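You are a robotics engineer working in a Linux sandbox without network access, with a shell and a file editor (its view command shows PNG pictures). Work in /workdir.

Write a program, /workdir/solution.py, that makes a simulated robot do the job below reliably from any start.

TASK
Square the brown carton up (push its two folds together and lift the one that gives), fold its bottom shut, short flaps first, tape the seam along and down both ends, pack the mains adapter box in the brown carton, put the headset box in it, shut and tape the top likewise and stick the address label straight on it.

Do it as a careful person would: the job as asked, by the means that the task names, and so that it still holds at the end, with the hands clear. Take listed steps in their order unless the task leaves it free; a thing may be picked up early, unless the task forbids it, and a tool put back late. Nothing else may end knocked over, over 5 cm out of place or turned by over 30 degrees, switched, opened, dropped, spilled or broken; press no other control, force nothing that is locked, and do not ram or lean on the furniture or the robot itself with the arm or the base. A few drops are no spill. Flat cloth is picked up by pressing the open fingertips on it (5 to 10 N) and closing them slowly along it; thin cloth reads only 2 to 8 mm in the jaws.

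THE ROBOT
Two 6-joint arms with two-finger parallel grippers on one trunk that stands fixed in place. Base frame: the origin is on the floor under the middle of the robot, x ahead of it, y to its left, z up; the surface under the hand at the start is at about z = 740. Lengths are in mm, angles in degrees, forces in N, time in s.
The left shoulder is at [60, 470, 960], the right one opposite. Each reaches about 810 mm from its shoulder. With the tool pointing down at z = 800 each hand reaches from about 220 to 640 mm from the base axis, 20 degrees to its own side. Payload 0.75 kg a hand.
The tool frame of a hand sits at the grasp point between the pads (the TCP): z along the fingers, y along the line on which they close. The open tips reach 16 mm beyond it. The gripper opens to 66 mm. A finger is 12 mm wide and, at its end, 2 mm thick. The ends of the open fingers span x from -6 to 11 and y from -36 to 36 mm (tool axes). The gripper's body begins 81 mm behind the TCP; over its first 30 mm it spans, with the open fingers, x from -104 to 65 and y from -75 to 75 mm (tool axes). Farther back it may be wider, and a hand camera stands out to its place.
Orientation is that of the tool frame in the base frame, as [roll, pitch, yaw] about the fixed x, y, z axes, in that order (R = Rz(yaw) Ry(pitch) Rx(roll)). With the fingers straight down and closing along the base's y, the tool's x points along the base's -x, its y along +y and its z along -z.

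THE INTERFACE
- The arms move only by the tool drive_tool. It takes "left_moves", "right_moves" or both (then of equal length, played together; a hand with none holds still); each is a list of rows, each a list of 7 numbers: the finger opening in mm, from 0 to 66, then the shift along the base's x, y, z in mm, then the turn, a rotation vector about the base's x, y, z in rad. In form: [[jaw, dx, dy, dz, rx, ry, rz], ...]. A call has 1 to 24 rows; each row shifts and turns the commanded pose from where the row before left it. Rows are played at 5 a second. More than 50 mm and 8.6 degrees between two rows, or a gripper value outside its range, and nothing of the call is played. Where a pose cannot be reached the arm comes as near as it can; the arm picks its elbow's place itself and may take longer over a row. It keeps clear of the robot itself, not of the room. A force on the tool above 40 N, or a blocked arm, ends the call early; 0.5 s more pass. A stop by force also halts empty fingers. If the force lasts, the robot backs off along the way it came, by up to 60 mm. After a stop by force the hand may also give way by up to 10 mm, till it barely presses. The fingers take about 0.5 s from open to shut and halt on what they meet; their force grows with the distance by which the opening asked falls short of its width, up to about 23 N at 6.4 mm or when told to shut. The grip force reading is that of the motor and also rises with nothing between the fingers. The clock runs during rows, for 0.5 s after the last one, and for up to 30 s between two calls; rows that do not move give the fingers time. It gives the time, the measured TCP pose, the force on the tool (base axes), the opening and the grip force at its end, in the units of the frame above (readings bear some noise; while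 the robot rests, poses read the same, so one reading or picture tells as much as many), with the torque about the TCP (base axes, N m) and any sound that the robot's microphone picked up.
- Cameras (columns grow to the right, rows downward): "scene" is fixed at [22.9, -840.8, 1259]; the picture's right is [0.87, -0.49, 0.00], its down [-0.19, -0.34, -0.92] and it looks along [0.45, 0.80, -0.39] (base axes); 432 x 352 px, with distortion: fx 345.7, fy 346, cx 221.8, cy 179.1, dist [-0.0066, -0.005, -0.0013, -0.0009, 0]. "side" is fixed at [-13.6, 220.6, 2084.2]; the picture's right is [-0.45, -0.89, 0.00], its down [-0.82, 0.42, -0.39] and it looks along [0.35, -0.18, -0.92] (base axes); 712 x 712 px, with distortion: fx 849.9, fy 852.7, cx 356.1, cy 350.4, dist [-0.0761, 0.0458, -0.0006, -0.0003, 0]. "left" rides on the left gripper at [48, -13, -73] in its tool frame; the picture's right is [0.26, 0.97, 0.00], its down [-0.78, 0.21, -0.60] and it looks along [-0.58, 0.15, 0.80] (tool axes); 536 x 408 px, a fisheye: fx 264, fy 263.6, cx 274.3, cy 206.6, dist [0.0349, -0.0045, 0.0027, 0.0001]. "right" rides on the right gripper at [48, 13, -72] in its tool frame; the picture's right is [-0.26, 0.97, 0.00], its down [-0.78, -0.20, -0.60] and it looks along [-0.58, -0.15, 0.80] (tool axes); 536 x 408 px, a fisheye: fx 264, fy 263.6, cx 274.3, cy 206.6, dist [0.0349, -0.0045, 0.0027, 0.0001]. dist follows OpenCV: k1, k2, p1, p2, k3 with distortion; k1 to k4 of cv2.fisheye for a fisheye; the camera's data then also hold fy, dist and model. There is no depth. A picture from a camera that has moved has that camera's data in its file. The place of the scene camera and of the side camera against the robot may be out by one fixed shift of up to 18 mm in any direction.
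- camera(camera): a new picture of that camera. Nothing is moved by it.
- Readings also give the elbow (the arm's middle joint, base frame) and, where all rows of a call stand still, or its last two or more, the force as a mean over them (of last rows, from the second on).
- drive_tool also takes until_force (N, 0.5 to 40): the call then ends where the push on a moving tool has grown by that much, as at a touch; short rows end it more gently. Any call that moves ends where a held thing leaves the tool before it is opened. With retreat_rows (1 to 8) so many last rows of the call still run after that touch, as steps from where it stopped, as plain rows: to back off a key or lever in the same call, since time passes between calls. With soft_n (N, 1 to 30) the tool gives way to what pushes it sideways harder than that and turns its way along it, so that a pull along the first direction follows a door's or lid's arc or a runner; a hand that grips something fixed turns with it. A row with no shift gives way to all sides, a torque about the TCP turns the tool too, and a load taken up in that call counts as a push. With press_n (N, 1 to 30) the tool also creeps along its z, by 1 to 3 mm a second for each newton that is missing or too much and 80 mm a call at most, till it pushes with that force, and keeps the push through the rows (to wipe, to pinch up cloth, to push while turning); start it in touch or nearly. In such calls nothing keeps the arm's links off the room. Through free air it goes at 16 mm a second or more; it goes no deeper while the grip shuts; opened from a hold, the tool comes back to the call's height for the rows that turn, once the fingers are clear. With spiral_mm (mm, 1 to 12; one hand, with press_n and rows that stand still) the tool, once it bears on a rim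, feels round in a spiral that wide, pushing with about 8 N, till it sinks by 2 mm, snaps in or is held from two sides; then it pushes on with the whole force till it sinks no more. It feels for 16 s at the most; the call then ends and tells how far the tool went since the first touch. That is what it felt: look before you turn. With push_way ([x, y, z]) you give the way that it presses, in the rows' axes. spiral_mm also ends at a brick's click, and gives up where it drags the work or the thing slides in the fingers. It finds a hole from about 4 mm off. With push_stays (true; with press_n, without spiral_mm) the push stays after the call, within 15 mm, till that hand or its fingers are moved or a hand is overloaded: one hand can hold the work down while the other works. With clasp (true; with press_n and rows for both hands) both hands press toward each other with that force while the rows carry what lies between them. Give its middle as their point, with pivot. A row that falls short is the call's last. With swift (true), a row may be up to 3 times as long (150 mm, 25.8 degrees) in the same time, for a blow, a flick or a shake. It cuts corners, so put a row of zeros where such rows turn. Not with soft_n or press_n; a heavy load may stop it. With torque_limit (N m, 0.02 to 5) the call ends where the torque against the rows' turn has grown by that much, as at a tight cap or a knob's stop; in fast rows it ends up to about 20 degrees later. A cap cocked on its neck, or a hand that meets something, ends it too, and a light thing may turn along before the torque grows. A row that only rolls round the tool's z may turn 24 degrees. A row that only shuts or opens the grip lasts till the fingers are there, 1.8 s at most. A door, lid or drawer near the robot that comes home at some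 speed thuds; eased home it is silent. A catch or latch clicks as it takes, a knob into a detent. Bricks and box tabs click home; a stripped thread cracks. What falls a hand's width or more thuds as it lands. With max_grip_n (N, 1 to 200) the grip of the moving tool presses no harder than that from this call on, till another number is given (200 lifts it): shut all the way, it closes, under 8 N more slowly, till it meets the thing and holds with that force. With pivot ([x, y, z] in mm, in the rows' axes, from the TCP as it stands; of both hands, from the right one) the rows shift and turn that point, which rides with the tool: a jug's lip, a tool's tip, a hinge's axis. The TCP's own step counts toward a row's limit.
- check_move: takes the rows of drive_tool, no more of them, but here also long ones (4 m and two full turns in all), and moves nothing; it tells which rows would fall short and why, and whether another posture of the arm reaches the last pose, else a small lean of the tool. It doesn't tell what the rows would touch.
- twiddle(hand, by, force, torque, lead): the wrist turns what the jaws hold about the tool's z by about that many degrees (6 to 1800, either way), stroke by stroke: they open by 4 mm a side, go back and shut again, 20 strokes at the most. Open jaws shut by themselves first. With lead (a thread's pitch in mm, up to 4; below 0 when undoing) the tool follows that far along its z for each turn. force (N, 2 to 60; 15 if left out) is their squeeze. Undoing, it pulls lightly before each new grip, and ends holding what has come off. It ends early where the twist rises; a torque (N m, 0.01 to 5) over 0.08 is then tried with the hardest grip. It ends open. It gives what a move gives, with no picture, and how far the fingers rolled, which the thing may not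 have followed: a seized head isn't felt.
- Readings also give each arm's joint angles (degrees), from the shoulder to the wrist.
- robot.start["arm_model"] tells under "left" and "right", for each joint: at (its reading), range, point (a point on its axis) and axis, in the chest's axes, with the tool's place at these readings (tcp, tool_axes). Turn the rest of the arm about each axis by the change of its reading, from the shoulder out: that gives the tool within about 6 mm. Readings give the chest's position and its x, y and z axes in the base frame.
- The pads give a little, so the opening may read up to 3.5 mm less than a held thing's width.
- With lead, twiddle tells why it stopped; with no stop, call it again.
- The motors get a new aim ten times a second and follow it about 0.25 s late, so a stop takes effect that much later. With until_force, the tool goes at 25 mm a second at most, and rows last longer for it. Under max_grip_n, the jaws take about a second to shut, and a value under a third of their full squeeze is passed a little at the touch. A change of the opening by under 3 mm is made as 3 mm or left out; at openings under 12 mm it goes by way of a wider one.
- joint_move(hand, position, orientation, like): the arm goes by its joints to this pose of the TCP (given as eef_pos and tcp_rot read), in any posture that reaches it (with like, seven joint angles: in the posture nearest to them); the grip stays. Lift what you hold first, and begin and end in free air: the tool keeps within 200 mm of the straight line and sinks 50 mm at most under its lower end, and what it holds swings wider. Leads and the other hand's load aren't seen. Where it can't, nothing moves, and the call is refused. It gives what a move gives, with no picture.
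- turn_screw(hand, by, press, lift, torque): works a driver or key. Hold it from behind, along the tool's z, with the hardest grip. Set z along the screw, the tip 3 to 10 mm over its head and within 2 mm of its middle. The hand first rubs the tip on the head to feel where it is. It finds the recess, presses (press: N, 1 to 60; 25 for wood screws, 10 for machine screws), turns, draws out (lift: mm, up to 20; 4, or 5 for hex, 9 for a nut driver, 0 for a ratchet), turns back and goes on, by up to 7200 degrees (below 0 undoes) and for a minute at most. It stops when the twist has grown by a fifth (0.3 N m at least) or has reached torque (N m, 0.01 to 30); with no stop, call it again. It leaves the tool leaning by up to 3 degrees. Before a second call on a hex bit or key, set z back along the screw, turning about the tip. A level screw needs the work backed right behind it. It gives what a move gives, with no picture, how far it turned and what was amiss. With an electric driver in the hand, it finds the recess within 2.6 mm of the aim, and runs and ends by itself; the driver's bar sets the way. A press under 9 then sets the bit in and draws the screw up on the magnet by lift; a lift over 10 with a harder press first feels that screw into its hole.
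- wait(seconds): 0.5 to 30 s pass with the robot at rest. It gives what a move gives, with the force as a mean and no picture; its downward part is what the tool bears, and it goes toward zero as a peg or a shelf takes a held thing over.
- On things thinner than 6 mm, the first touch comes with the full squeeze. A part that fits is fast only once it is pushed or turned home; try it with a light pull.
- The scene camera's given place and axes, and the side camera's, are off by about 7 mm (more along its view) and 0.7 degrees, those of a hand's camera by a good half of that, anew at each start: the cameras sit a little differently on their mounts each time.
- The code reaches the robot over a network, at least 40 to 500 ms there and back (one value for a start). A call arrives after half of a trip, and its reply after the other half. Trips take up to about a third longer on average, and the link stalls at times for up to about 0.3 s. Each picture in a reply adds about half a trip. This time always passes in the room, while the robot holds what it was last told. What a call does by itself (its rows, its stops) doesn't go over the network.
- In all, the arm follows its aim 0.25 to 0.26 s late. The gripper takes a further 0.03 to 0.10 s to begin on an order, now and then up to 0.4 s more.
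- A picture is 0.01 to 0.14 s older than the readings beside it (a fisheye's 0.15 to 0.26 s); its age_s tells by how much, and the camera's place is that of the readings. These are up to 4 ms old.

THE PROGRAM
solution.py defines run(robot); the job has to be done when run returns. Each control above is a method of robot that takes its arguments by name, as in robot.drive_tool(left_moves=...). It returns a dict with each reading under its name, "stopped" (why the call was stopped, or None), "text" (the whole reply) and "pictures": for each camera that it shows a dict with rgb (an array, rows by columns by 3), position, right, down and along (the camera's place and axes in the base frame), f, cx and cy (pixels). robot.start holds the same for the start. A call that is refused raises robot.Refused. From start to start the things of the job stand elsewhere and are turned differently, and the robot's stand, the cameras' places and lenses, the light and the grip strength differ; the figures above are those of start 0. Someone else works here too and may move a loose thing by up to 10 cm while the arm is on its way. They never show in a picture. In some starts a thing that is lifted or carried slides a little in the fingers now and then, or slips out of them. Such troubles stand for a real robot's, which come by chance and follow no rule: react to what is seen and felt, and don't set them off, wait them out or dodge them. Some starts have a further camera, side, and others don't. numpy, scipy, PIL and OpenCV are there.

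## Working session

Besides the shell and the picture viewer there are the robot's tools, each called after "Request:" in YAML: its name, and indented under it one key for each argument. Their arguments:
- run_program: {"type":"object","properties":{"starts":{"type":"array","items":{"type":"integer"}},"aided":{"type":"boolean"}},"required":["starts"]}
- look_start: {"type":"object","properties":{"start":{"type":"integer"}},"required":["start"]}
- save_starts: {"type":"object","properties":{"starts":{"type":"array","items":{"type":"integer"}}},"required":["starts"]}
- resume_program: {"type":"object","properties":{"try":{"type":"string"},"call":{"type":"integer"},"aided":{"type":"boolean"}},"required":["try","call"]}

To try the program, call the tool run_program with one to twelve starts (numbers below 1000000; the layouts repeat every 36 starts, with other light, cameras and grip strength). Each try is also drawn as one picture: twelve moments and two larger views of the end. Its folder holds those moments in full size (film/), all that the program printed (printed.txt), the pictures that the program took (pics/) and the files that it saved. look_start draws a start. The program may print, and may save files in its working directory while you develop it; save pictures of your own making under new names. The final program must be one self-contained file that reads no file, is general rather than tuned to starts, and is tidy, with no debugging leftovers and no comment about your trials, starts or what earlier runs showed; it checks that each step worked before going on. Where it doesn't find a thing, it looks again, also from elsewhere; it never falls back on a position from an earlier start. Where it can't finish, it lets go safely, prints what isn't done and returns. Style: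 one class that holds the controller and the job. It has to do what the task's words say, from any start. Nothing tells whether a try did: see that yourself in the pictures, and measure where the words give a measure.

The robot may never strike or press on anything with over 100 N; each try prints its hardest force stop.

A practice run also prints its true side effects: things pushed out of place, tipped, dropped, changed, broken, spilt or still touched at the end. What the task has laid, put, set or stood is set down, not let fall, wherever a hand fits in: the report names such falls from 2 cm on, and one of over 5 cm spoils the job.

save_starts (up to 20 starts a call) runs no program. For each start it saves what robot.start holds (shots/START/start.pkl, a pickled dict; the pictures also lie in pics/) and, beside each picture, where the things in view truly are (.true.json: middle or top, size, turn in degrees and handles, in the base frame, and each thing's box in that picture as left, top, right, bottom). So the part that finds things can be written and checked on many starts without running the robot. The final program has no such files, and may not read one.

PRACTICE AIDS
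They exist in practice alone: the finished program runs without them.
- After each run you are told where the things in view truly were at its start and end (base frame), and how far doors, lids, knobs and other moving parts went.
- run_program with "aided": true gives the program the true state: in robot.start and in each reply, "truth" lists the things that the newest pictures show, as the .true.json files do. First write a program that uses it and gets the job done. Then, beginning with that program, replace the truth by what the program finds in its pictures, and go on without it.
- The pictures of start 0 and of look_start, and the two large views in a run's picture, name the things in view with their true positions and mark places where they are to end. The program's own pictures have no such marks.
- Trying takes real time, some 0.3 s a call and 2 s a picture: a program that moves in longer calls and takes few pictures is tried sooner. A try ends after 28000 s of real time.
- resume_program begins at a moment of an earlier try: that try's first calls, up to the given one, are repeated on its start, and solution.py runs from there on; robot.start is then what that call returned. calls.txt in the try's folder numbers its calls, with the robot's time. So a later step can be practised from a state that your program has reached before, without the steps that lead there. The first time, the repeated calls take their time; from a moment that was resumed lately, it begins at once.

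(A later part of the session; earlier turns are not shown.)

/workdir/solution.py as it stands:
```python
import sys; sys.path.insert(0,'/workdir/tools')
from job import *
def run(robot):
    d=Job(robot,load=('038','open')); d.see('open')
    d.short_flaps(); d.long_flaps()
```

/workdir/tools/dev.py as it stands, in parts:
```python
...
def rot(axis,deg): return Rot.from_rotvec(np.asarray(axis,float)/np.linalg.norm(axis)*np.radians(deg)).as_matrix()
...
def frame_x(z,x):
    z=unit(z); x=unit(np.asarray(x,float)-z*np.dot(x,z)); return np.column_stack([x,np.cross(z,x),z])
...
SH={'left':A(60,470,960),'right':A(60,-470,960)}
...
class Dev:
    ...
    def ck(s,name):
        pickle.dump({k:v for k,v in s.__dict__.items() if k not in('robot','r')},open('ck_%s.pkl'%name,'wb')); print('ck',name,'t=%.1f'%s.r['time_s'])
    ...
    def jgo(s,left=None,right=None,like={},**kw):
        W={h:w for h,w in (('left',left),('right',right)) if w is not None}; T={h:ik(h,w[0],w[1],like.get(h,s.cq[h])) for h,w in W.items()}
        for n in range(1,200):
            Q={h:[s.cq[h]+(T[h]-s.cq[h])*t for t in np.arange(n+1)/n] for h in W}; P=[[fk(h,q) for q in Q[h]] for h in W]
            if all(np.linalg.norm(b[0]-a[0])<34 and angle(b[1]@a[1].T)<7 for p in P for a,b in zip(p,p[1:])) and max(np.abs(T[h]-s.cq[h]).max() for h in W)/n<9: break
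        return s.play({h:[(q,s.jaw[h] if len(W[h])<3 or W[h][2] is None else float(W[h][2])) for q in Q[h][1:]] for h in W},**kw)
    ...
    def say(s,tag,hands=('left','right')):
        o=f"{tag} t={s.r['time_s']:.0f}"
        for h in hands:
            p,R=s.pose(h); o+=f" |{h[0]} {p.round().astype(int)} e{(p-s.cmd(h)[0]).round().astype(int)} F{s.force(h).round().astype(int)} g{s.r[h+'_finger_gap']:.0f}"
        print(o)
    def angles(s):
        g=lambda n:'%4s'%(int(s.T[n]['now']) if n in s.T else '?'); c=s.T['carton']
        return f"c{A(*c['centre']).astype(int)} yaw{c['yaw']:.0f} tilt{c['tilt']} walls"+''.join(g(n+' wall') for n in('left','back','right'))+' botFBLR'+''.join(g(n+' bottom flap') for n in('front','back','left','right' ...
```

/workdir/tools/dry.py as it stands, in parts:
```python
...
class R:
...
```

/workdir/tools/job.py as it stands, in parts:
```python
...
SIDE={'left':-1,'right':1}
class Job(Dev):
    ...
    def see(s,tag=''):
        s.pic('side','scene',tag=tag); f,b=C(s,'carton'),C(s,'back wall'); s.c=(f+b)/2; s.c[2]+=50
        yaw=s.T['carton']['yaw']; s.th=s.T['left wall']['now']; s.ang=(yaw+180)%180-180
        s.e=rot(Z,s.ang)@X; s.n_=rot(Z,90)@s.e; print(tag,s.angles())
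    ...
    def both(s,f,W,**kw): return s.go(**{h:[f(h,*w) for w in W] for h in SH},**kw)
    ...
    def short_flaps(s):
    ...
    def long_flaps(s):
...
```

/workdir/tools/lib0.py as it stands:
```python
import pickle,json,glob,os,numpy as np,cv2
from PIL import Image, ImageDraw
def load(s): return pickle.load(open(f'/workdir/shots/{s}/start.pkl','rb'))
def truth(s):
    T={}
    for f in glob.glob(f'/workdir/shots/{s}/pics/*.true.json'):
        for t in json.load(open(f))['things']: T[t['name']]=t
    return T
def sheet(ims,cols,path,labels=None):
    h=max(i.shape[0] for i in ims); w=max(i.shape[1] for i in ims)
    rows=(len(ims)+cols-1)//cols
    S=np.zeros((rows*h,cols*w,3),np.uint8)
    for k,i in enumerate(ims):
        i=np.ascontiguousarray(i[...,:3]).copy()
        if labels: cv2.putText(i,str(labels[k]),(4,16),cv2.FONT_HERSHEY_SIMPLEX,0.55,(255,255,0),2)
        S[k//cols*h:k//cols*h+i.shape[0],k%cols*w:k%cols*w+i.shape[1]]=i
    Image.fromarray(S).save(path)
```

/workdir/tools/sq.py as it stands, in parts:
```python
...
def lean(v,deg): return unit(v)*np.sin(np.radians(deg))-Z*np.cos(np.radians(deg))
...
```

```bash
cd /workdir && cat tools/sq.py tools/job.py tools/gun.py tools/dry.py
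```

```text
from dev import *
def runno(): return int(os.path.basename(os.getcwd()).split('_')[0])
def hand(e,tilt,mode='o'):
    z=np.sin(np.radians(tilt))*e-np.cos(np.radians(tilt))*Z
    R=frame_x(z,-e); P=np.array([(11,0,16),(-1,0,16),(-6,0,3)])@R.T
    return R,(66 if mode=='o' else 0),e*(P@e).max()+Z*P[:,2].min()
class Sq:
    def __init__(s,d,lt=15,rt=25):
        s.d=d; c=d.T['carton']; s.e=e=rot(Z,c['yaw'])@X; s.n=rot(Z,90)@e; s.c=A(*c['centre'][:2],740); s.L=s.c-112*e; s.F=s.c+262*e
        s.RL,_,s.ol=hand(e,lt); s.RR,_,s.orr=hand(-e,rt)
    def pl(s,a,z): return (s.L+s.e*a+Z*z-s.ol,s.RL,66)
    def pr(s,a,z): return (s.F-s.e*a+Z*z-s.orr,s.RR,66)
    def arc(s,th,inn=0,dn=0):
        t=np.radians(th); return s.pr(152-152*np.cos(t)+inn,152*np.sin(t)-dn)
    def pop(s):
        d=s.d; pl,pr=s.pl,s.pr
        d.go(left=pl(-12,60),right=pr(-12,60),step=40,turn=8); d.go(left=pl(-12,8),right=pr(-12,8),step=15)
        s.zl=zl=pl(0,8)[0][2]-d.pose('left')[0][2]+1; zr=pr(0,8)[0][2]-d.pose('right')[0][2]+1
        d.go(left=pl(-12,zl),right=pr(-12,zr)); d.go(left=pl(14,zl),right=pr(14,zr),step=5)
        d.go(right=pr(20,45),step=8)
        for a in range(26,62,6):
            if d.T['left wall']['now']>8: break
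            if d.go(left=pl(8+a/2,zl),right=pr(a,45),step=6): break
        d.go(left=[pl(12,zl)]*4,right=[s.arc(t,14) for t in(30,40,50,60)],step=12)
    def setl(q,t):
        q.RL=frame_x(np.sin(np.radians(t))*q.e-np.cos(np.radians(t))*Z,-q.n); P=np.array([(5,2,16),(5,-2,16)])@q.RL.T; q.ol=q.e*(P@q.e).max()+Z*P[:,2].min()
        q.pl=lambda a,z:(q.L+q.e*a+Z*z-q.ol,q.RL,0)
    def edge(q,th,tilt,inn=0,dn=0):
        t=np.radians(th); R=hand(-q.e,tilt)[0]; F=q.c+q.e*(107+146*np.cos(t)+3)+Z*(3.5+146*np.sin(t)+3)
        return (F-q.e*inn-Z*dn-R@A(-12,0,-12),R,66)
def pointing(az,down,up='h'):
    z=rot(Z,az)@rot(Y,down)@X
    return frame_x(z,-Z if up=='h' else Z)
def C(d,n): return A(*d.T[n]['centre'])
def stage1(d):
    q=Sq(d,25,20); q.setl(25); q.pop()
    q.setl(34); d.go(left=q.pl(11,q.zl+1),right=q.arc(76,10,4),step=8); print(d.angles())
    d.go(left=[q.pl(8,q.zl+1),q.pl(3,q.zl+1),q.pl(0,q.zl+1),q.pl(-8,10)],right=[q.arc(65,4),q.arc(50,0),q.arc(40,-4),q.arc(28,-30,-20)],step=8)
    d.go(left=q.pl(-60,200),right=q.arc(40,-40,-110),step=40); return q
def standup(d,q,to=A(400,-110,0)):
    d.pic('side'); print(d.angles())
    e,n=q.e,q.n; hinge=C(d,'back bottom flap')+37*n-45*e
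    Rp=lambda a:frame_x(np.sin(np.radians(a))*n-np.cos(np.radians(a))*Z,e)
    z=Rp(45)[:,2]; p=hinge-75*n
    d.go(right=[(p-70*z+40*Z,Rp(45),66),(p-30*z,Rp(45),66),(p+8*z,Rp(45),66)],step=25,turn=8); d.say('in',['right'])
    arc=lambda a:hinge+64*(-np.cos(np.radians(a))*n+np.sin(np.radians(a))*Z)
    d.go(right=[(arc(5),None,40),(arc(15),None,25),(arc(30),None,12),(arc(45),None,0),(arc(45),None,0)],step=8); d.say('pinch',['right']); print(d.angles())
    d.go(right=[(hinge-50*n+140*Z,Rp(35)),(A(to[0]-30,to[1],995),Rp(0)),(A(to[0],to[1],1000),Rp(-15))],step=20,turn=5); d.pic('side','scene'); print(d.angles())
    d.go(right=(A(to[0],to[1],975),Rp(-15)),step=8); d.say('down',['right']); print(d.angles())
    d.go(right=[(None,None,20),(None,None,40),(None,None,66)]); d.by('right',A(10,0,60)); d.by('right',A(-40,-120,30)); d.pic('side','scene'); print(d.angles())
def standup(d,q,to=A(400,-60,0),yawin=20,side=1):
    d.pic('side'); print(d.angles())
    e,n=q.e,q.n; th=np.radians(d.T['left wall']['now']); c=C(d,'carton'); L=c-110*e
    F=c+e*(107+146*np.cos(th)+3)+Z*(146*np.sin(th)+3)
    # carton frame K: columns (toward L, toward bottom, normal)
    def K(g): a=-np.cos(np.radians(g))*e-np.sin(np.radians(g))*Z; return np.column_stack([a,-n,np.cross(a,-n)])
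    G=frame_x(A(np.cos(np.radians(yawin)),-np.sin(np.radians(yawin)),0),side*Y); g0=A(14,15,0)
    P=lambda F,K_,back=0:(F+K_@(g0-back*G[:,2]),K_@G)
    d.go(right=[(P(F,K(30),70)[0]+60*Z,K(30)@G,66),P(F,K(30),50),P(F,K(30))],step=25,turn=8); d.say('in',['right']); print(d.q('right'))
    Fl=lambda g:L+370*(np.cos(np.radians(g))*e+np.sin(np.radians(g))*Z)
    d.go(right=[P(F+10*Z,K(28))+(30,),P(Fl(17)-8*e,K(24))+(0,),P(Fl(20),K(20)),P(Fl(20),K(20))],step=10); d.say('pinch',['right']); print(d.angles())
    a=Y; K1=np.column_stack([a,Z,np.cross(a,Z)]); F1=to-185*a+865*Z
    d.go(right=[P(Fl(20)+80*Z,K(5)),P(F1+110*Z,slerp(K(5),K1,.5)),P(F1+60*Z,K1)],step=20,turn=6); d.pic('side','scene'); print(d.angles(),d.q('right'))
    d.go(right=P(F1-3*Z,K1),step=8); d.say('down',['right']); print(d.angles())
    d.go(right=[(None,None,15),(None,None,25),(None,None,40),(None,None,66)]); d.go(right=[P(F1,K1,60),P(F1+100*Z,K1,80)]); d.pic('side','scene'); print(d.angles())
class Sleeve:
    def __init__(s,d):
        s.d=d; f,b=C(d,'carton'),C(d,'back wall'); s.c=(f+b)/2; s.c[2]=0; s.th=d.T['left wall']['now']
        s.az=np.degrees(np.arctan2(*(b-f)[1::-1]))-s.th
    def pinch(s,h,th,az,c=None,up=0,jaw=None,tilt=30,off=35):
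        c=s.c if c is None else c; sg=1 if h=='left' else -1; e=rot(Z,az)@X; dl=rot(Z,az+th)@X
        z=sg*dl*np.sin(np.radians(tilt))-Z*np.cos(np.radians(tilt))
        return (c-sg*108*e+sg*off*dl+Z*975-z*up,frame_x(z,-sg*dl*s.fs[h]),jaw)
    fs={'left':1,'right':1}
    def both(s,W,**kw): return s.d.go(**{h:[s.pinch(h,*w[:2],**w[2]) for w in W] for h in SH},**kw)
TIP=A(5,0,16)
def tip(p,R,jaw=None,pt=TIP): return (p-R@pt,R,jaw)
def lean(v,deg): return unit(v)*np.sin(np.radians(deg))-Z*np.cos(np.radians(deg))
def sd(a): return np.sin(np.radians(a))
def cd(a): return np.cos(np.radians(a))
class Box:
    def __init__(s,d,z=916):
        s.d=d; f,b=C(d,'carton'),C(d,'back wall'); s.c=(f+b)/2; s.c[2]=z; s.th=d.T['left wall']['now']
        s.az=d.T['carton']['yaw']; s.e=rot(Z,s.az)@X; s.n=rot(Z,90)@s.e; s.dl=rot(Z,s.th)@s.e
    def P(s,a,b,z): return s.c+a*s.e+b*s.n+z*Z
def straddle(b,h,a,z,jaw,side=1,roll=35,tau=35,inn=48,W=73):
    sg=1 if h=='left' else -1
    R=rot(b.e,side*roll)@frame_x(lean(sg*b.e,tau),-sg*b.e); y=R[:,1]*np.sign(R[:,1]@b.n)*side
    return tip(b.P(-sg*(108-a),side*(W-inn),z)+y*(jaw/2+1),R,jaw)
def hold2(b,z,jaw=66,a=55,n=15,tau=35,roll=20):
    R=rot(b.e,roll)@frame_x(lean(b.e,tau),-b.n); y=R[:,1]*np.sign(R[:,1]@b.e)
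    return tip(b.P(a,n,z)-y*(jaw/2+1),R,jaw)
from gun import *
SIDE={'left':-1,'right':1}
class Job(Dev):
    work=A(390,-70,0); az=-60
    def see(s,tag=''):
        s.pic('side','scene',tag=tag); f,b=C(s,'carton'),C(s,'back wall'); s.c=(f+b)/2; s.c[2]+=50
        yaw=s.T['carton']['yaw']; s.th=s.T['left wall']['now']; s.ang=(yaw+180)%180-180
        s.e=rot(Z,s.ang)@X; s.n_=rot(Z,90)@s.e; print(tag,s.angles())
    def P(s,a,b,z): return s.c+a*s.e+b*s.n_+z*Z
    def both(s,f,W,**kw): return s.go(**{h:[f(h,*w) for w in W] for h in SH},**kw)
    def rest(s,*hs):
        s.jgo(**{h:(A(300,-SIDE[h]*(260 if h=='left' else 340),1040),rot(Z,SIDE[h]*45)@DOWN,66) for h in hs},like={h:A(0,0,90,0,80,0) for h in hs})
    def square(s):
        s.see('lozenge')
        def pinch(h,c,az,th,up=0,jaw=None,out=0):
            g=SIDE[h]; e=rot(Z,az)@X; dl=rot(Z,az+th)@X; R=frame_x(lean(dl,30 if h=='left' else 0),-dl)
            return tip(A(c[0],c[1],959)+g*(110*e-(55 if g<0 else 42)*dl+out*np.cross(dl,Z))-R[:,2]*up,R,jaw)
        p=(s.c,s.ang,s.th); w=s.work
        s.jgo(**{h:pinch(h,*p,90,44,8) for h in SH}); s.both(pinch,[p+(45,44,8)]); s.both(pinch,[p+(0,44,8)],step=10); s.say('in'); s.both(pinch,[p+(0,20,2)]+[p+(0,0)]*3)
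        s.both(pinch,[((s.c+w)/2,-90,50),(w,-90,90),(w+15*Y,-95,140)],turn=5); s.say('over'); print(s.angles())
        s.both(pinch,[(w,-80,100),(w,s.az-4,72)],turn=5); print(s.angles())
        s.both(pinch,[(w,s.az-4,72,0,40)]*2+[(w,s.az-4,72,70)]); s.see('open'); s.ck('open')
    def short_flaps(s):
        e,n=s.e,s.n_; front=s.c-75*rot(Z,s.th)@e; s.c=front+76*n; th0=s.th
        Rp=frame_x(lean(e,32),-e); pinch=lambda up,jaw:tip(front-15*e+50*Z-up*Rp[:,2],Rp,jaw)
        def push(h,a,z,th=90,at=72):
            g=SIDE[h]; dl=rot(Z,th)@e; m=np.cross(dl,Z); R=rot(m,20*(g>0))@frame_x(lean(-g*m,42 if g>0 else 35),-dl)
            return tip(front+g*(110*e-a*m)+at*dl+z*Z,R,0)
        arc=lambda p,r=56:(r*sd(p),r*cd(p))
        s.jgo(left=pinch(80,50),right=push('right',-25,115,th0,60)); s.go(left=[pinch(0,50),pinch(0,0),pinch(0,0)],right=[push('right',-25,56,th0,60)]*3,step=15)
        s.go(right=[push('right',0,56,th0,60),push('right',5,56,90,60)],step=8); print(s.angles())
        s.go(right=[push('right',*arc(p),90,60) for p in (15,30)],step=8); print(s.angles())
        s.go(right=[push('right',*arc(p),90,64) for p in (45,60,75,90,100,80,62)],step=8); s.say('right'); print(s.angles())
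        s.go(left=[pinch(0,40),pinch(0,40),pinch(75,40)]); s.jgo(left=push('left',-30,115)); s.go(left=push('left',-25,56))
        s.go(left=[push('left',*arc(p)) for p in (0,15,30,45,62)],step=8); s.say('left'); print(s.angles())
        s.both(push,[arc(p) for p in (75,90,105)],step=8); s.say('short'); print(s.angles())
        s.both(push,[arc(70),(35,60),(0,110)]); s.see('short'); s.ck('short')
    def long_flaps(s):
        e,n=s.e,s.n_
        def hold(z,jaw=60,a=55):
            R=rot(e,20)@frame_x(lean(-e,35),-n); y=R[:,1]*np.sign(R[:,1]@-e)
            return tip(s.P(-a,12,z)-y*(jaw/2+1),R,jaw)
        Rl=frame_x(lean(e,48),-e); Rr=frame_x(lean(-e+.6*n,48),e)
        far=lambda ph,r=62,a=-30:tip(s.P(a,76-r*sd(ph),4+r*cd(ph)),Rl,0)
        near=lambda ph,r=62,a=-5:tip(s.P(a,-76+r*sd(ph),4+r*cd(ph)),Rr,0)
        s.jgo(left=far(-8,110,-120)); s.jgo(right=hold(125,66)); s.go(right=hold(45,66,60)); s.go(right=[hold(25,64),hold(10),hold(-10)],step=8); print(s.angles())
        s.go(left=[far(-15,62,-120),far(-15)]); s.go(left=[far(p) for p in (0,15,30,45,60,75)],step=8); s.say('far'); print(s.angles())
        s.go(right=[(hold(20)[0]-8*n,None),(hold(120,66)[0]-15*n,None)],step=15); print(s.angles())
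        s.go(left=[far(90),far(105,65)],step=8); s.say('far90'); print(s.angles())
        s.go(right=(hold(130)[0]+70*e,None)); s.jgo(right=near(-20,120,40)); s.go(right=near(-20)); s.go(right=[near(p) for p in range(0,106,15)],step=8); s.say('near90'); print(s.angles()); s.pic('side')
        s.go(left=[far(70),far(45),far(30,75),far(10,120,-100)],right=[near(70),near(45),near(30,75),near(10,120,70)],step=12); s.see('long'); s.ck('long')
from sq import *
ROLLER=A(141,-51,0)
def gunR(t,g):
    u=-(t*cd(g)+Z*sd(g)); w=np.cross(Z,t); return np.column_stack([u,np.cross(w,u),w])
def grasp(beta,u=-45,depth=2):
    return A(u,-14,-depth),frame_x(A(sd(beta),0,-cd(beta)),-X)
def gunpose(p,t,g,G,jaw=0):
    R=gunR(t,g); return (p+R@(G[0]-ROLLER),R@G[1],jaw)
BODY=np.array([(x,y,z) for x,y in((-110,0),(65,0),(0,75),(0,-75)) for z in(-75,-120)]+[(0,0,16),(0,0,-200)],float)
"""dry run of solution.py: ideal robot; the carton is assumed to be where the job means it to be."""
import sys,runpy,os,pickle,tempfile; sys.path.insert(0,'/workdir/tools')
import dev, job, numpy as np
from dev import *
os.chdir(tempfile.mkdtemp())
st=pickle.load(open('/workdir/shots/17/start.pkl','rb')); st['truth']=[]
class R:
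    start=st; Refused=RuntimeError
    def __getattr__(s,n): return lambda **k:{**st,'stopped':None}
Dev.q=lambda s,h: s.cq[h] if h in s.cq else np.delete(A(*s.r[h+'_joint angles']),2)+s.off[h]
Dev.pic=lambda s,*a,**k:None
Dev.angles=lambda s:''
def see(s,tag=''):
    if tag=='lozenge': s.c=s.work+A(-20,-20,916); s.ang=-90; s.th=17
    else: s.c=s.work+A(0,0,getattr(s,'top',916)); s.ang=s.az; s.th=65 if tag=='open' else 88
    s.e=rot(Z,s.ang)@X; s.n_=rot(Z,90)@s.e
job.Job.see=see
out=sys.stdout; sys.stdout=open(os.devnull,'w')
old=Dev.play
def play(s,Q,**k):
    for h in Q:
        for q,_ in Q[h]: lo.setdefault(h,[]).append(q)
    return old(s,Q,**k)
Dev.play=play
for x in (sys.argv[1:] or [390]):
    lo={}; job.Job.work=A(float(x),-70,0)
    try: runpy.run_path('/workdir/solution.py')['run'](R())
    except Exception as e:
        import traceback; tb=traceback.extract_tb(e.__traceback__); print('FAIL',[(f.name,f.lineno) for f in tb if 'solution' in f.filename or 'job.py' in f.filename],repr(e)[:200],file=out)
    for h in lo: print(x,h,np.min(lo[h],0).round(),np.max(lo[h],0).round(),file=out)
```

Request:
resume_program:
  try: "038_start17"
  call: 36
  aided: true

```text
start 17: the program ran to its end; ended at 143 s after 31 calls; force stops 2, the hardest at 50 N; side effects: none; picture: runs/039_start17/film.png
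truly, at the start (base frame, mm): brown carton middle [366.0, 0.0, 742.0], turned -90.0 degrees; mains adapter box middle [370.0, 208.0, 758.0], turned -178.0 degrees; brown carton inside top [321.0, 0.0, 818.0], turned -90.0 degrees; headset box middle [370.0, 327.0, 756.0], turned 116.0 degrees; address label middle [481.0, 255.0, 815.0], turned -90.0 degrees; brown carton front bottom flap middle [277.0, 0.0, 742.0], turned to 0.0 degrees (shut 90.0, open 0.0); brown carton left bottom flap middle [281.0, 35.0, 748.0], turned to 0.0 degrees (shut 90.0, open 0.0); brown carton left wall middle [366.0, 35.0, 748.0], turned to 2.0 degrees (shut 90.0, open 0.0); brown carton back bottom flap middle [277.0, -150.0, 751.0], turned to 0.0 degrees (shut 90.0, open 0.0); brown carton back wall middle [366.0, -150.0, 751.0], turned to 178.0 degrees (shut 90.0, open 0.0); brown carton left top flap middle [451.0, 35.0, 748.0], turned to 0.0 degrees (shut 90.0, open 0.0); brown carton front top flap middle [455.0, 0.0, 742.0], turned to 0.0 degrees (shut 90.0, open 0.0); brown carton back top flap middle [455.0, -150.0, 751.0], turned to 0.0 degrees (shut 90.0, open 0.0); label feeder middle [507.0, 255.0, 777.0], turned -90.0 degrees; blue tape gun middle [400.0, -411.0, 769.0], turned 10.0 degrees
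truly, at the end (base frame, mm): brown carton middle [261.0, -48.0, 866.0], turned -45.0 degrees; mains adapter box middle [367.0, 221.0, 758.0], turned -178.0 degrees; brown carton inside top [315.0, 6.0, 911.0], turned -45.0 degrees; headset box middle [370.0, 327.0, 756.0], turned 116.0 degrees; address label middle [481.0, 255.0, 815.0], turned -90.0 degrees; brown carton right bottom flap middle [409.0, -93.0, 951.0], turned to -1.4 degrees (shut 90.0, open 0.0); brown carton front bottom flap middle [259.0, -50.0, 955.0], turned to -4.2 degrees (shut 90.0, open 0.0); brown carton back bottom flap middle [397.0, 21.0, 955.0], turned to 1.2 degrees (shut 90.0, open 0.0); brown carton left bottom flap middle [256.0, 54.0, 949.0], turned to 19.3 degrees (shut 90.0, open 0.0); brown carton right wall middle [409.0, -92.0, 866.0], turned to 71.0 degrees (shut 90.0, open 0.0); brown carton back wall middle [398.0, 22.0, 866.0], turned to 109.0 degrees (shut 90.0, open 0.0); brown carton left wall middle [251.0, 66.0, 866.0], turned to 71.0 degrees (shut 90.0, open 0.0); brown carton right top flap middle [409.0, -93.0, 781.0], turned to -1.3 degrees (shut 90.0, open 0.0); brown carton front top flap middle [258.0, -52.0, 778.0], turned to -7.6 degrees (shut 90.0, open 0.0); brown carton back top flap middle [398.0, 21.0, 778.0], turned to 0.5 degrees (shut 90.0, open 0.0); brown carton left top flap middle [251.0, 66.0, 781.0], turned to 0.1 degrees (shut 90.0, open 0.0)
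truly, parts that move: brown carton front bottom flap turns from 90 (shut) to 0 (open) degrees: 0 at the start, -7.5 to 0.8 on the way, -4.2 at the end; brown carton left bottom flap turns from 90 (shut) to 0 (open) degrees: 0 at the start, -0.1 to 45.2 on the way, 19.3 at the end; brown carton left wall turns from 90 (shut) to 0 (open) degrees: 2 at the start, 2 to 132.9 on the way, 71 at the end; brown carton back bottom flap turns from 90 (shut) to 0 (open) degrees: 0 at the start, 0 to 10.2 on the way, 1.2 at the end; brown carton back wall turns from 90 (shut) to 0 (open) degrees: 178 at the start, 47.1 to 178 on the way, 109 at the end; brown carton left top flap turns from 90 (shut) to 0 (open) degrees: 0 at the start, 0 to 0.1 on the way, 0.1 at the end; brown carton front top flap turns from 90 (shut) to 0 (open) degrees: 0 at the start, -19.8 to 2.6 on the way, -7.6 at the end; brown carton back top flap turns from 90 (shut) to 0 (open) degrees: 0 at the start, -2.5 to 0.7 on the way, 0.5 at the end
open c[318 -79 866] yaw-61 tilt90 walls  69 110  69 botFBLR  -1   0   0   0 top   0   0   0   0
c[320 -77 867] yaw-60 tilt90 walls  92  87  92 botFBLR   0   0   0   5 top   0   0   0   0
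c[320 -77 867] yaw-60 tilt90 walls 110  69 110 botFBLR   0   0   0   7 top   0   0   0   0
right t=86 |l [308 -64 983] e[-2 -3  1] F[-4  5  0] g2 |r [ 417 -114  955] e[ 7 -6  0] F[ 2  0 -5] g0
c[316 -80 867] yaw-61 tilt90 walls 126  53 126 botFBLR   0   0   0   2 top   0   0   0   0
left t=97 |l [356  18 967] e[ 3 -3 12] F[-2  6 10] g0 |r [ 415 -111  959] e[ 5 -2  3] F[ 2  0 -3] g0
c[266 -32 866] yaw-53 tilt90 walls  83  96  83 botFBLR   0   0  11   1 top   0   0   0   0
short t=100 |l [359  14 924] e[ 4 -3 10] F[ 2 -3  9] g0 |r [ 416 -102  914] e[ 1 -1 -1] F[2 1 3] g0
c[264 -33 867] yaw-54 tilt90 walls  83  96  83 botFBLR  -2   0  45   1 top   0   0   0   0
short c[267 -37 866] yaw-54 tilt90 walls  82  97  82 botFBLR  -1   0  20   1 top   0   0   0   0
ck short t=101.8
c[267 -37 866] yaw-54 tilt90 walls  82  97  82 botFBLR  -1   0  20   1 top   0   0   0   0
far t=119 |l [357  47 993] e[32  7 43] F[ 4  8 26] g0 |r [336  26 902] e[-1  0 -2] F[ 0 -1  2] g60
c[249 -60 866] yaw-47 tilt90 walls  72 107  72 botFBLR  -4   8  20   0 top   2  -1   0   0
c[249 -61 866] yaw-47 tilt90 walls  72 107  72 botFBLR  -4   8  21   0 top   2  -1   0   0
far90 t=124 |l [360  39 993] e[37  1 75] F[-3 12 34] g0 |r [ 327   16 1034] e[0 0 3] F[-1  0 -4] g60
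c[249 -61 866] yaw-47 tilt90 walls  69 110  69 botFBLR  -5   9  21   0 top   2  -2   0   0
  ! stopped in row 3 (left hand): the force on the tool passed its limit at 50 N (the readings are from after the stop); the commanded pose is now the measured one
  ! stopped in row 24 (right hand): the force on the tool passed its limit at 41 N (the readings are from after the stop); the commanded pose is now the measured one
near90 t=137 |l [377  50 994] e[55 12 77] F[0 1 2] g0 |r [323  -7 985] e[0 0 0] F[ 0 -1  4] g0
c[270 -38 863] yaw-43 tilt89 walls  63 116  63 botFBLR  -7   9  20  -1 top -19   0   0  -1
  ! {'stops so far': '2, the hardest at 50 N'}
long c[261 -48 866] yaw-45 tilt90 walls  71 109  71 botFBLR  -4   1  19  -1 top  -7   0   0  -1
ck long t=141.4
```

View /workdir/runs/039_start17/film.png

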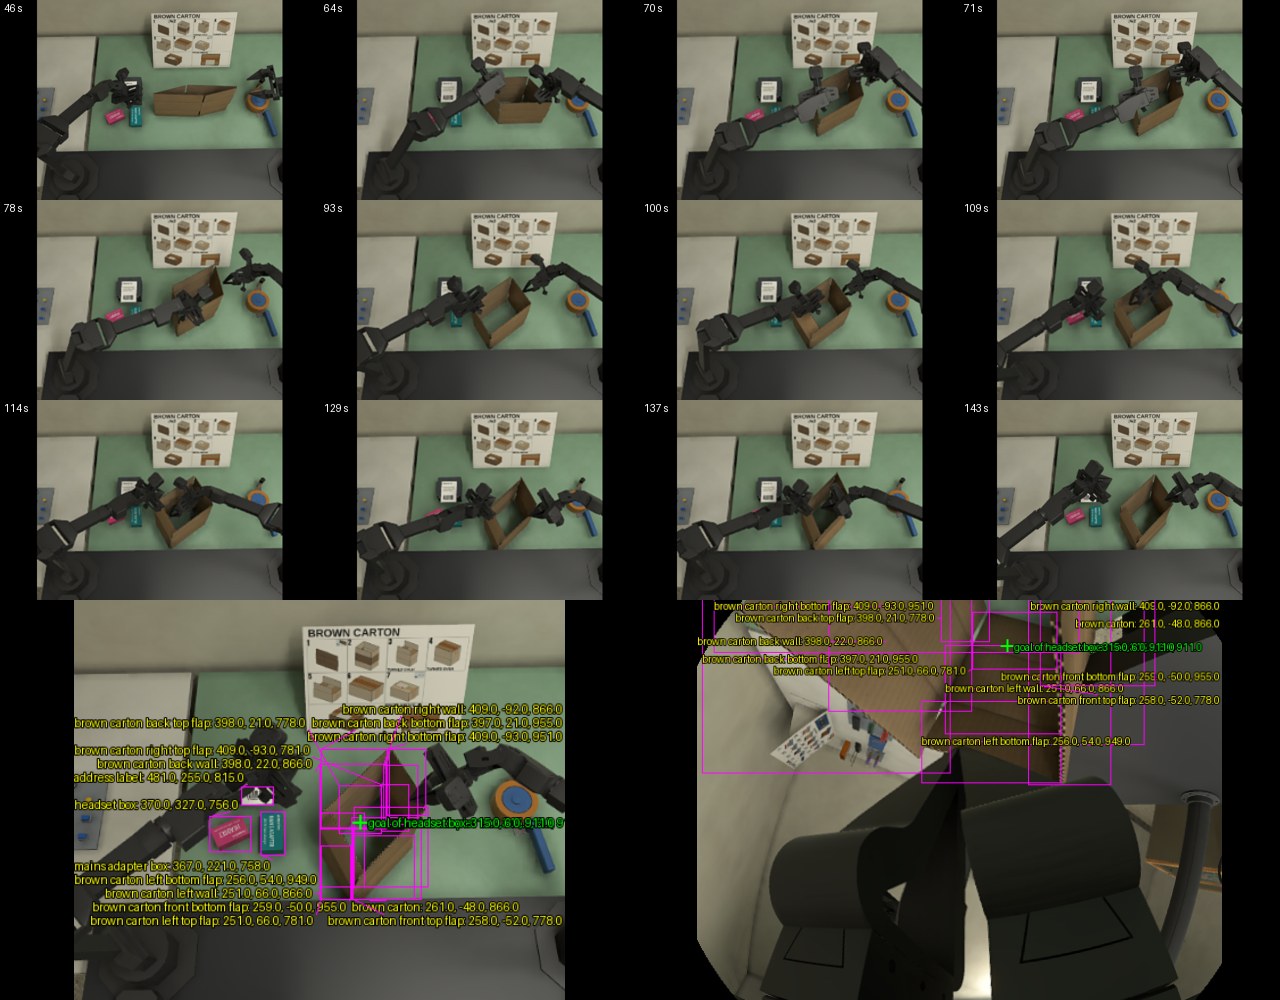

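```bash
cd /workdir
python3 - <<'E'
import re
s=open('tools/job.py').read()
a=s.index('    def short_flaps'); b=s.index('    def long_flaps')
new='''    def short_flaps(s):
        c,th0,az0=s.c,s.th,s.ang
        def at(h,ph,jaw,tau=0,r=46,th=90,az=s.az,up=0,gap=None):
            g=SIDE[h]; e=rot(Z,az)@X; dl=rot(Z,az+th)@X; m=-g*np.cross(dl,Z); R=frame_x(lean(m,tau),-dl); y=R[:,1]*np.sign(R[:,1]@m)
            return tip(c+g*(110*e+8*dl)+(r*sd(ph)-2*cd(ph))*m+(r*cd(ph)+2*sd(ph)+up)*Z+y*(max(jaw,4) if gap is None else gap)/2,R,jaw)
        s.jgo(**{h:at(h,0,56,0,46,th0,az0,60,4) for h in SH}); s.both(at,[(0,56,0,46,th0,az0,0,4)],step=15)
        s.both(at,[(0,20,0,46,th0,az0,0,4)]+[(0,0,0,46,th0,az0)]*3); s.say('pinch')
        s.both(at,[(0,0,0,46,94)],turn=4); print(s.angles())
        s.both(at,[(6,0,-3),(14,0,-3),(22,8,0),(30,16,4),(38,24,10)],step=8); s.say('38'); print(s.angles())
        s.both(at,[(46,34,16,48),(55,44,22,50),(65,50,28,52)],step=8); s.say('65'); print(s.angles())
        s.both(at,[(p,50,34,54) for p in (80,95,110)],step=8); s.say('110'); print(s.angles())
        s.both(at,[(80,50,34,54),(55,50,30,56),(25,50,20,100)],step=15); s.see('short'); s.ck('short')
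'''
open('tools/job.py','w').write(s[:a]+new+s[b:])
E
cat > solution.py <<'E'
import sys; sys.path.insert(0,'/workdir/tools')
from job import *
def run(robot):
    d=Job(robot,load=('038','open')); d.see('open')
    d.short_flaps()
    if d.T.get('right bottom flap',{'now':99})['now']>35: d.long_flaps()
E
python3 tools/dry.py 320 390 455
```

```text
320 left [ 65.  20.  55. -23.  32.  71.] [ 66.  33.  92.   0.  97. 101.]
320 right [38. 18. 68. -3. 66. -8.] [46. 22. 92. 37. 93. 38.]
390 left [ 58.  26.  37. -23.  36.  64.] [ 65.  43.  83.   1. 105.  93.]
390 right [33. 21. 49. -3. 74. -8.] [ 41.  33.  74.  35. 100.  33.]
FAIL [('run', 5), ('short_flaps', 28)] TypeError("unsupported operand type(s) for -: 'NoneType' and 'float'")
```

Request:
resume_program:
  try: "038_start17"
  call: 36
  aided: true

```text
start 17: the program ran to its end; ended at 128 s after 28 calls; force stops 1, the hardest at 40 N; side effects: none; picture: runs/040_start17/film.png
truly, at the start (base frame, mm): brown carton middle [366.0, 0.0, 742.0], turned -90.0 degrees; mains adapter box middle [370.0, 208.0, 758.0], turned -178.0 degrees; brown carton inside top [321.0, 0.0, 818.0], turned -90.0 degrees; headset box middle [370.0, 327.0, 756.0], turned 116.0 degrees; address label middle [481.0, 255.0, 815.0], turned -90.0 degrees; brown carton front bottom flap middle [277.0, 0.0, 742.0], turned to 0.0 degrees (shut 90.0, open 0.0); brown carton left bottom flap middle [281.0, 35.0, 748.0], turned to 0.0 degrees (shut 90.0, open 0.0); brown carton left wall middle [366.0, 35.0, 748.0], turned to 2.0 degrees (shut 90.0, open 0.0); brown carton back bottom flap middle [277.0, -150.0, 751.0], turned to 0.0 degrees (shut 90.0, open 0.0); brown carton back wall middle [366.0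, -150.0, 751.0], turned to 178.0 degrees (shut 90.0, open 0.0); brown carton left top flap middle [451.0, 35.0, 748.0], turned to 0.0 degrees (shut 90.0, open 0.0); brown carton front top flap middle [455.0, 0.0, 742.0], turned to 0.0 degrees (shut 90.0, open 0.0); brown carton back top flap middle [455.0, -150.0, 751.0], turned to 0.0 degrees (shut 90.0, open 0.0); label feeder middle [507.0, 255.0, 777.0], turned -90.0 degrees; blue tape gun middle [400.0, -411.0, 769.0], turned 10.0 degrees
truly, at the end (base frame, mm): brown carton middle [369.0, -183.0, 866.0], turned -27.0 degrees; mains adapter box middle [367.0, 221.0, 758.0], turned -178.0 degrees; brown carton inside top [403.0, -115.0, 911.0], turned -27.0 degrees; headset box middle [370.0, 327.0, 756.0], turned 116.0 degrees; address label middle [481.0, 255.0, 815.0], turned -90.0 degrees; brown carton front bottom flap middle [369.0, -183.0, 955.0], turned to 1.4 degrees (shut 90.0, open 0.0); brown carton right bottom flap middle [472.0, -149.0, 928.0], turned to 66.6 degrees (shut 90.0, open 0.0); brown carton left bottom flap middle [335.0, -80.0, 928.0], turned to 66.5 degrees (shut 90.0, open 0.0); brown carton back bottom flap middle [436.0, -50.0, 955.0], turned to 6.6 degrees (shut 90.0, open 0.0); brown carton right wall middle [503.0, -165.0, 866.0], turned to 89.9 degrees (shut 90.0, open 0.0); brown carton left wall middle [303.0, -64.0, 866.0], turned to 89.9 degrees (shut 90.0, open 0.0); brown carton back wall middle [438.0, -46.0, 866.0], turned to 90.1 degrees (shut 90.0, open 0.0); brown carton front top flap middle [368.0, -184.0, 778.0], turned to -1.1 degrees (shut 90.0, open 0.0); brown carton right top flap middle [503.0, -165.0, 782.0], turned to 0.1 degrees (shut 90.0, open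 0.0); brown carton left top flap middle [303.0, -64.0, 782.0], turned to 0.0 degrees (shut 90.0, open 0.0); brown carton back top flap middle [437.0, -47.0, 778.0], turned to 1.6 degrees (shut 90.0, open 0.0)
truly, parts that move: brown carton front bottom flap turns from 90 (shut) to 0 (open) degrees: 0 at the start, -1.5 to 6.6 on the way, 1.4 at the end; brown carton left bottom flap turns from 90 (shut) to 0 (open) degrees: 0 at the start, 0 to 102.3 on the way, 66.5 at the end; brown carton left wall turns from 90 (shut) to 0 (open) degrees: 2 at the start, 2 to 91.7 on the way, 89.9 at the end; brown carton back bottom flap turns from 90 (shut) to 0 (open) degrees: 0 at the start, -1.5 to 30.5 on the way, 6.6 at the end; brown carton back wall turns from 90 (shut) to 0 (open) degrees: 178 at the start, 88.3 to 178 on the way, 90.1 at the end; brown carton left top flap turns from 90 (shut) to 0 (open) degrees: 0 at the start, 0 to 0 on the way, 0 at the end; brown carton front top flap turns from 90 (shut) to 0 (open) degrees: 0 at the start, -3.4 to 1.6 on the way, -1.1 at the end; brown carton back top flap turns from 90 (shut) to 0 (open) degrees: 0 at the start, -1.5 to 9.9 on the way, 1.6 at the end
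open c[318 -79 866] yaw-61 tilt90 walls  69 110  69 botFBLR  -1   0   0   0 top   0   0   0   0
pinch t=77 |l [337  32 978] e[0 3 0] F[-2  3  0] g2 |r [ 461 -164  978] e[ 1 -3  0] F[4 2 0] g2
c[ 329 -109  868] yaw-58 tilt90 walls  91  88  91 botFBLR  -1   0   0   0 top   0   0   0   0
38 t=82 |l [351  -2 974] e[-3  2  3] F[ 5 -7  3] g25 |r [ 455 -141  978] e[ 13 -16   7] F[11  3  5] g25
c[ 328 -106  866] yaw-58 tilt90 walls  88  91  88 botFBLR  -1   0  28  18 top   0   0   0   0
65 t=84 |l [363 -24 966] e[-3  2  0] F[ 2 -6  3] g51 |r [ 444 -119  971] e[ 15 -16   5] F[ 6 -2  4] g50
c[ 329 -106  866] yaw-57 tilt90 walls  88  91  88 botFBLR  -1   0  58  48 top   0   0   0   0
110 t=86 |l [368 -30 932] e[ 0 -2  6] F[ 1 -1  5] g50 |r [ 434 -105  933] e[ 6 -4  6] F[2 1 5] g50
c[ 329 -105  866] yaw-57 tilt90 walls  88  91  88 botFBLR  -1   0 101 104 top   0   0   0   0
short c[ 328 -105  866] yaw-57 tilt90 walls  88  91  88 botFBLR  -1   0  51  53 top   0   0   0   0
ck short t=88.0
c[ 336 -117  866] yaw-57 tilt90 walls  87  92  87 botFBLR  -1  -1  86  79 top   0   1   0   0
far t=106 |l [421  -9 984] e[35 16 34] F[ 3 10 21] g0 |r [396 -35 910] e[-2  4  6] F[-2 -5  8] g60
c[ 336 -122  866] yaw-57 tilt90 walls  88  91  88 botFBLR  -1  30 102  87 top   1   0   0   0
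c[ 360 -187  866] yaw-27 tilt90 walls  88  91  88 botFBLR  -1   9  66  81 top   1  -1   0   0
far90 t=111 |l [387 -25 920] e[3 1 3] F[2 0 4] g0 |r [ 394  -56 1032] e[ 7 -7  0] F[-2 -3 -6] g59
c[ 358 -193  866] yaw-27 tilt90 walls  88  91  88 botFBLR  -1   9  66  80 top   1  -1   0   0
  ! stopped in row 21 (right hand): the force on the tool passed its limit at 40 N (the readings are from after the stop); the commanded pose is now the measured one
near90 t=122 |l [402 -11 912] e[18 15 -5] F[ 3 -1  0] g0 |r [375 -74 993] e[0 0 0] F[-1 -2  4] g0
c[ 371 -182  866] yaw-27 tilt90 walls  89  90  89 botFBLR   6   6  66  66 top  -3   9   0   0
  ! {'stops so far': '1, the hardest at 40 N'}
long c[ 369 -183  866] yaw-27 tilt90 walls  89  90  89 botFBLR   1   6  66  66 top  -1   1   0   0
ck long t=127.3
```

```bash
cd /workdir && ls runs/040_start17/film runs/040_start17/pics | head -40; cat tools/show.py; tail -32 runs/040_start17/calls.txt | cut -c1-100
```

```text
runs/040_start17/film:
00_70s.png
01_70s.png
02_71s.png
03_77s.png
04_83s.png
05_89s.png
06_101s.png
07_109s.png
08_116s.png
09_122s.png
10_128s.png
11_128s.png

runs/040_start17/pics:
050_scene.json
050_scene.png
051_side.json
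051_side.png
052_scene.json
052_scene.png
063_side.json
063_side.png
064_scene.json
064_scene.png
082_side.json
082_side.png
084_side.json
084_side.png
085_scene.json
085_scene.png
import sys,glob,pickle; sys.path.insert(0,'/workdir/tools')
from lib0 import *
run=sorted(glob.glob('/workdir/runs/%s*'%(sys.argv[1] if sys.argv[1]!='-' else '')))[-1]
pat=sys.argv[2].split(','); cols=int(sys.argv[3]) if len(sys.argv)>3 else 3; W=int(sys.argv[4]) if len(sys.argv)>4 else 536
fs=sorted(set(f for p in pat for f in glob.glob(f'{run}/p*{p}*.pkl')))
ims=[]
for f in fs:
    im=pickle.load(open(f,'rb'))['p']['rgb']
    if len(sys.argv)>5: b=list(map(int,sys.argv[5].split(','))); im=im[b[1]:b[3],b[0]:b[2]]
    k=W/im.shape[1]; ims.append(cv2.resize(im,None,fx=k,fy=k,interpolation=cv2.INTER_CUBIC if k>1 else cv2.INTER_AREA))
sheet(ims,cols,'/workdir/view/a.png',[os.path.basename(f)[1:-4] for f in fs]); print(run,len(fs))
33 67.5 s drive_tool
34 69.6 s drive_tool
35 69.9 s camera
36 70.4 s camera
37 70.9 s camera
38 71.5 s camera
39 73.5 s drive_tool
40 75.4 s drive_tool
41 77.3 s drive_tool
42 79.5 s drive_tool
43 81.6 s drive_tool
44 83.5 s drive_tool
45 85.5 s drive_tool
46 88.0 s drive_tool
47 88.4 s camera
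48 88.9 s camera
49 93.0 s drive_tool
50 94.9 s drive_tool
51 96.4 s drive_tool
52 99.4 s drive_tool
53 101.3 s drive_tool
54 105.8 s drive_tool
55 108.7 s drive_tool
56 110.7 s drive_tool
57 112.2 s drive_tool
58 116.1 s drive_tool
59 117.5 s drive_tool
60 122.4 s drive_tool
61 122.8 s camera
62 127.3 s drive_tool
63 127.6 s camera
64 128.2 s camera
```

```bash
cd /workdir && cat > tools/film.py <<'E'
import sys,glob,cv2,numpy as np
run=sorted(glob.glob('/workdir/runs/%s*'%(sys.argv[1] if sys.argv[1]!='-' else '')))[-1]
idx=[int(i) for i in sys.argv[2].split(',')]; fs=sorted(glob.glob(run+'/film/*.png')); b=list(map(int,sys.argv[3].split(','))) if len(sys.argv)>3 else None
cols=int(sys.argv[4]) if len(sys.argv)>4 else min(3,len(idx)); W=1200//cols if cols>1 else 700
ims=[]
for i in idx:
    im=cv2.imread(fs[i]); H0,W0=im.shape[:2]
    if b: im=im[H0*b[1]//100:H0*b[3]//100,W0*b[0]//100:W0*b[2]//100]
    k=W/im.shape[1]; im=cv2.resize(im,None,fx=k,fy=k,interpolation=cv2.INTER_CUBIC); im=(255*(im/255.)**.7).astype(np.uint8); cv2.putText(im,fs[i].split('/')[-1],(4,16),0,.5,(0,255,255),1); ims.append(im)
while len(ims)%cols: ims.append(0*ims[0])
cv2.imwrite('/workdir/view/a.png',np.vstack([np.hstack(ims[i:i+cols]) for i in range(0,len(ims),cols)])); print(run,H0,W0)
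E
python3 tools/film.py 040 5,6,7 20,15,90,80
```

```text
/workdir/runs/040_start17 400 640
```

View /workdir/view/a.png

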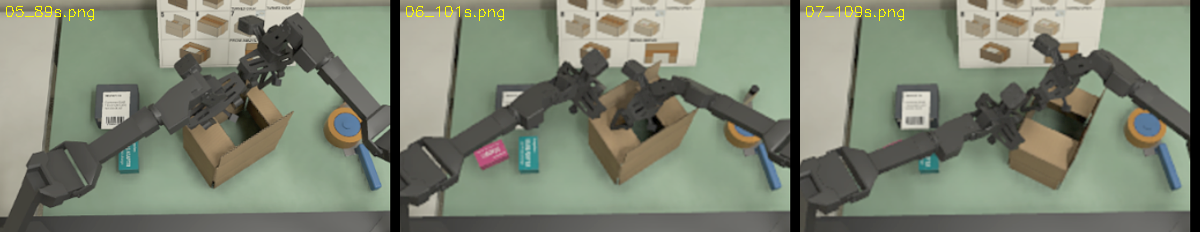

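```bash
cd /workdir && cat > solution.py <<'E'
import sys; sys.path.insert(0,'/workdir/tools')
from job import *
def run(robot):
    d=Job(robot,off=OFF17); d.pic('left','right','scene','side')
E
```

```text
(no output)
```

Request:
resume_program:
  try: "040_start17"
  call: 54
  aided: true

```text
start 17: the program ran to its end; ended at 108 s after 4 calls; force stops 0; side effects: mo carton left bottom is still touched; mo carton back bottom is still touched; mo carton right bottom is still touched; picture: runs/041_start17/film.png
truly, at the start (base frame, mm): brown carton middle [366.0, 0.0, 742.0], turned -90.0 degrees; mains adapter box middle [370.0, 208.0, 758.0], turned -178.0 degrees; brown carton inside top [321.0, 0.0, 818.0], turned -90.0 degrees; headset box middle [370.0, 327.0, 756.0], turned 116.0 degrees; address label middle [481.0, 255.0, 815.0], turned -90.0 degrees; brown carton front bottom flap middle [277.0, 0.0, 742.0], turned to 0.0 degrees (shut 90.0, open 0.0); brown carton left bottom flap middle [281.0, 35.0, 748.0], turned to 0.0 degrees (shut 90.0, open 0.0); brown carton left wall middle [366.0, 35.0, 748.0], turned to 2.0 degrees (shut 90.0, open 0.0); brown carton back bottom flap middle [277.0, -150.0, 751.0], turned to 0.0 degrees (shut 90.0, open 0.0); brown carton back wall middle [366.0, -150.0, 751.0], turned to 178.0 degrees (shut 90.0, open 0.0); brown carton left top flap middle [451.0, 35.0, 748.0], turned to 0.0 degrees (shut 90.0, open 0.0); brown carton front top flap middle [455.0, 0.0, 742.0], turned to 0.0 degrees (shut 90.0, open 0.0); brown carton back top flap middle [455.0, -150.0, 751.0], turned to 0.0 degrees (shut 90.0, open 0.0); label feeder middle [507.0, 255.0, 777.0], turned -90.0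 degrees; blue tape gun middle [400.0, -411.0, 769.0], turned 10.0 degrees
truly, at the end (base frame, mm): brown carton middle [336.0, -121.0, 866.0], turned -57.0 degrees; mains adapter box middle [367.0, 221.0, 758.0], turned -178.0 degrees; brown carton inside top [401.0, -79.0, 911.0], turned -57.0 degrees; headset box middle [370.0, 327.0, 756.0], turned 116.0 degrees; address label middle [481.0, 255.0, 815.0], turned -90.0 degrees; brown carton left bottom flap middle [360.0, -19.0, 904.0], turned to 103.3 degrees (shut 90.0, open 0.0); brown carton back bottom flap middle [451.0, -52.0, 950.0], turned to 31.4 degrees (shut 90.0, open 0.0); brown carton left wall middle [341.0, 12.0, 866.0], turned to 88.1 degrees (shut 90.0, open 0.0); brown carton back wall middle [468.0, -41.0, 866.0], turned to 91.9 degrees (shut 90.0, open 0.0); brown carton front bottom flap middle [336.0, -122.0, 955.0], turned to -1.5 degrees (shut 90.0, open 0.0); brown carton right bottom flap middle [443.0, -143.0, 915.0], turned to 87.6 degrees (shut 90.0, open 0.0); brown carton left top flap middle [341.0, 12.0, 781.0], turned to 0.0 degrees (shut 90.0, open 0.0); brown carton back top flap middle [468.0, -41.0, 778.0], turned to -0.5 degrees (shut 90.0, open 0.0); brown carton right wall middle [463.0, -175.0, 866.0], turned to 88.1 degrees (shut 90.0, open 0.0); brown carton front top flap middle [337.0, -121.0, 778.0], turned to 1.2 degrees (shut 90.0, open 0.0); brown carton right top flap middle [463.0, -175.0, 782.0], turned to 0.1 degrees (shut 90.0, open 0.0)
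truly, parts that move: brown carton front bottom flap turns from 90 (shut) to 0 (open) degrees: 0 at the start, -1.5 to 0 on the way, -1.5 at the end; brown carton left bottom flap turns from 90 (shut) to 0 (open) degrees: 0 at the start, 0 to 103.3 on the way, 103.3 at the end; brown carton left wall turns from 90 (shut) to 0 (open) degrees: 2 at the start, 2 to 91.7 on the way, 88.1 at the end; brown carton back bottom flap turns from 90 (shut) to 0 (open) degrees: 0 at the start, -1.5 to 31.4 on the way, 31.4 at the end; brown carton back wall turns from 90 (shut) to 0 (open) degrees: 178 at the start, 88.3 to 178 on the way, 91.9 at the end; brown carton left top flap turns from 90 (shut) to 0 (open) degrees: 0 at the start, 0 to 0 on the way, 0 at the end; brown carton front top flap turns from 90 (shut) to 0 (open) degrees: 0 at the start, -0.1 to 1.4 on the way, 1.2 at the end; brown carton back top flap turns from 90 (shut) to 0 (open) degrees: 0 at the start, -0.7 to 1.1 on the way, -0.5 at the end
```

```bash
cd /workdir && python3 - <<'E'
import sys,glob,pickle; sys.path.insert(0,'tools')
from lib0 import *
fs=sorted(glob.glob('runs/041_start17/p0*.pkl')); ims=[]
for f in fs:
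    d=pickle.load(open(f,'rb')); im=d['p']['rgb']
    if d['cam']=='side': im=im[150:500,150:610]
    im=cv2.resize(im,(536,408),interpolation=cv2.INTER_CUBIC); ims.append((255*(im/255.)**.7).astype(np.uint8))
sheet(ims,2,'view/a.png',[f[-12:] for f in fs])
E
```

```text
(no output)
```

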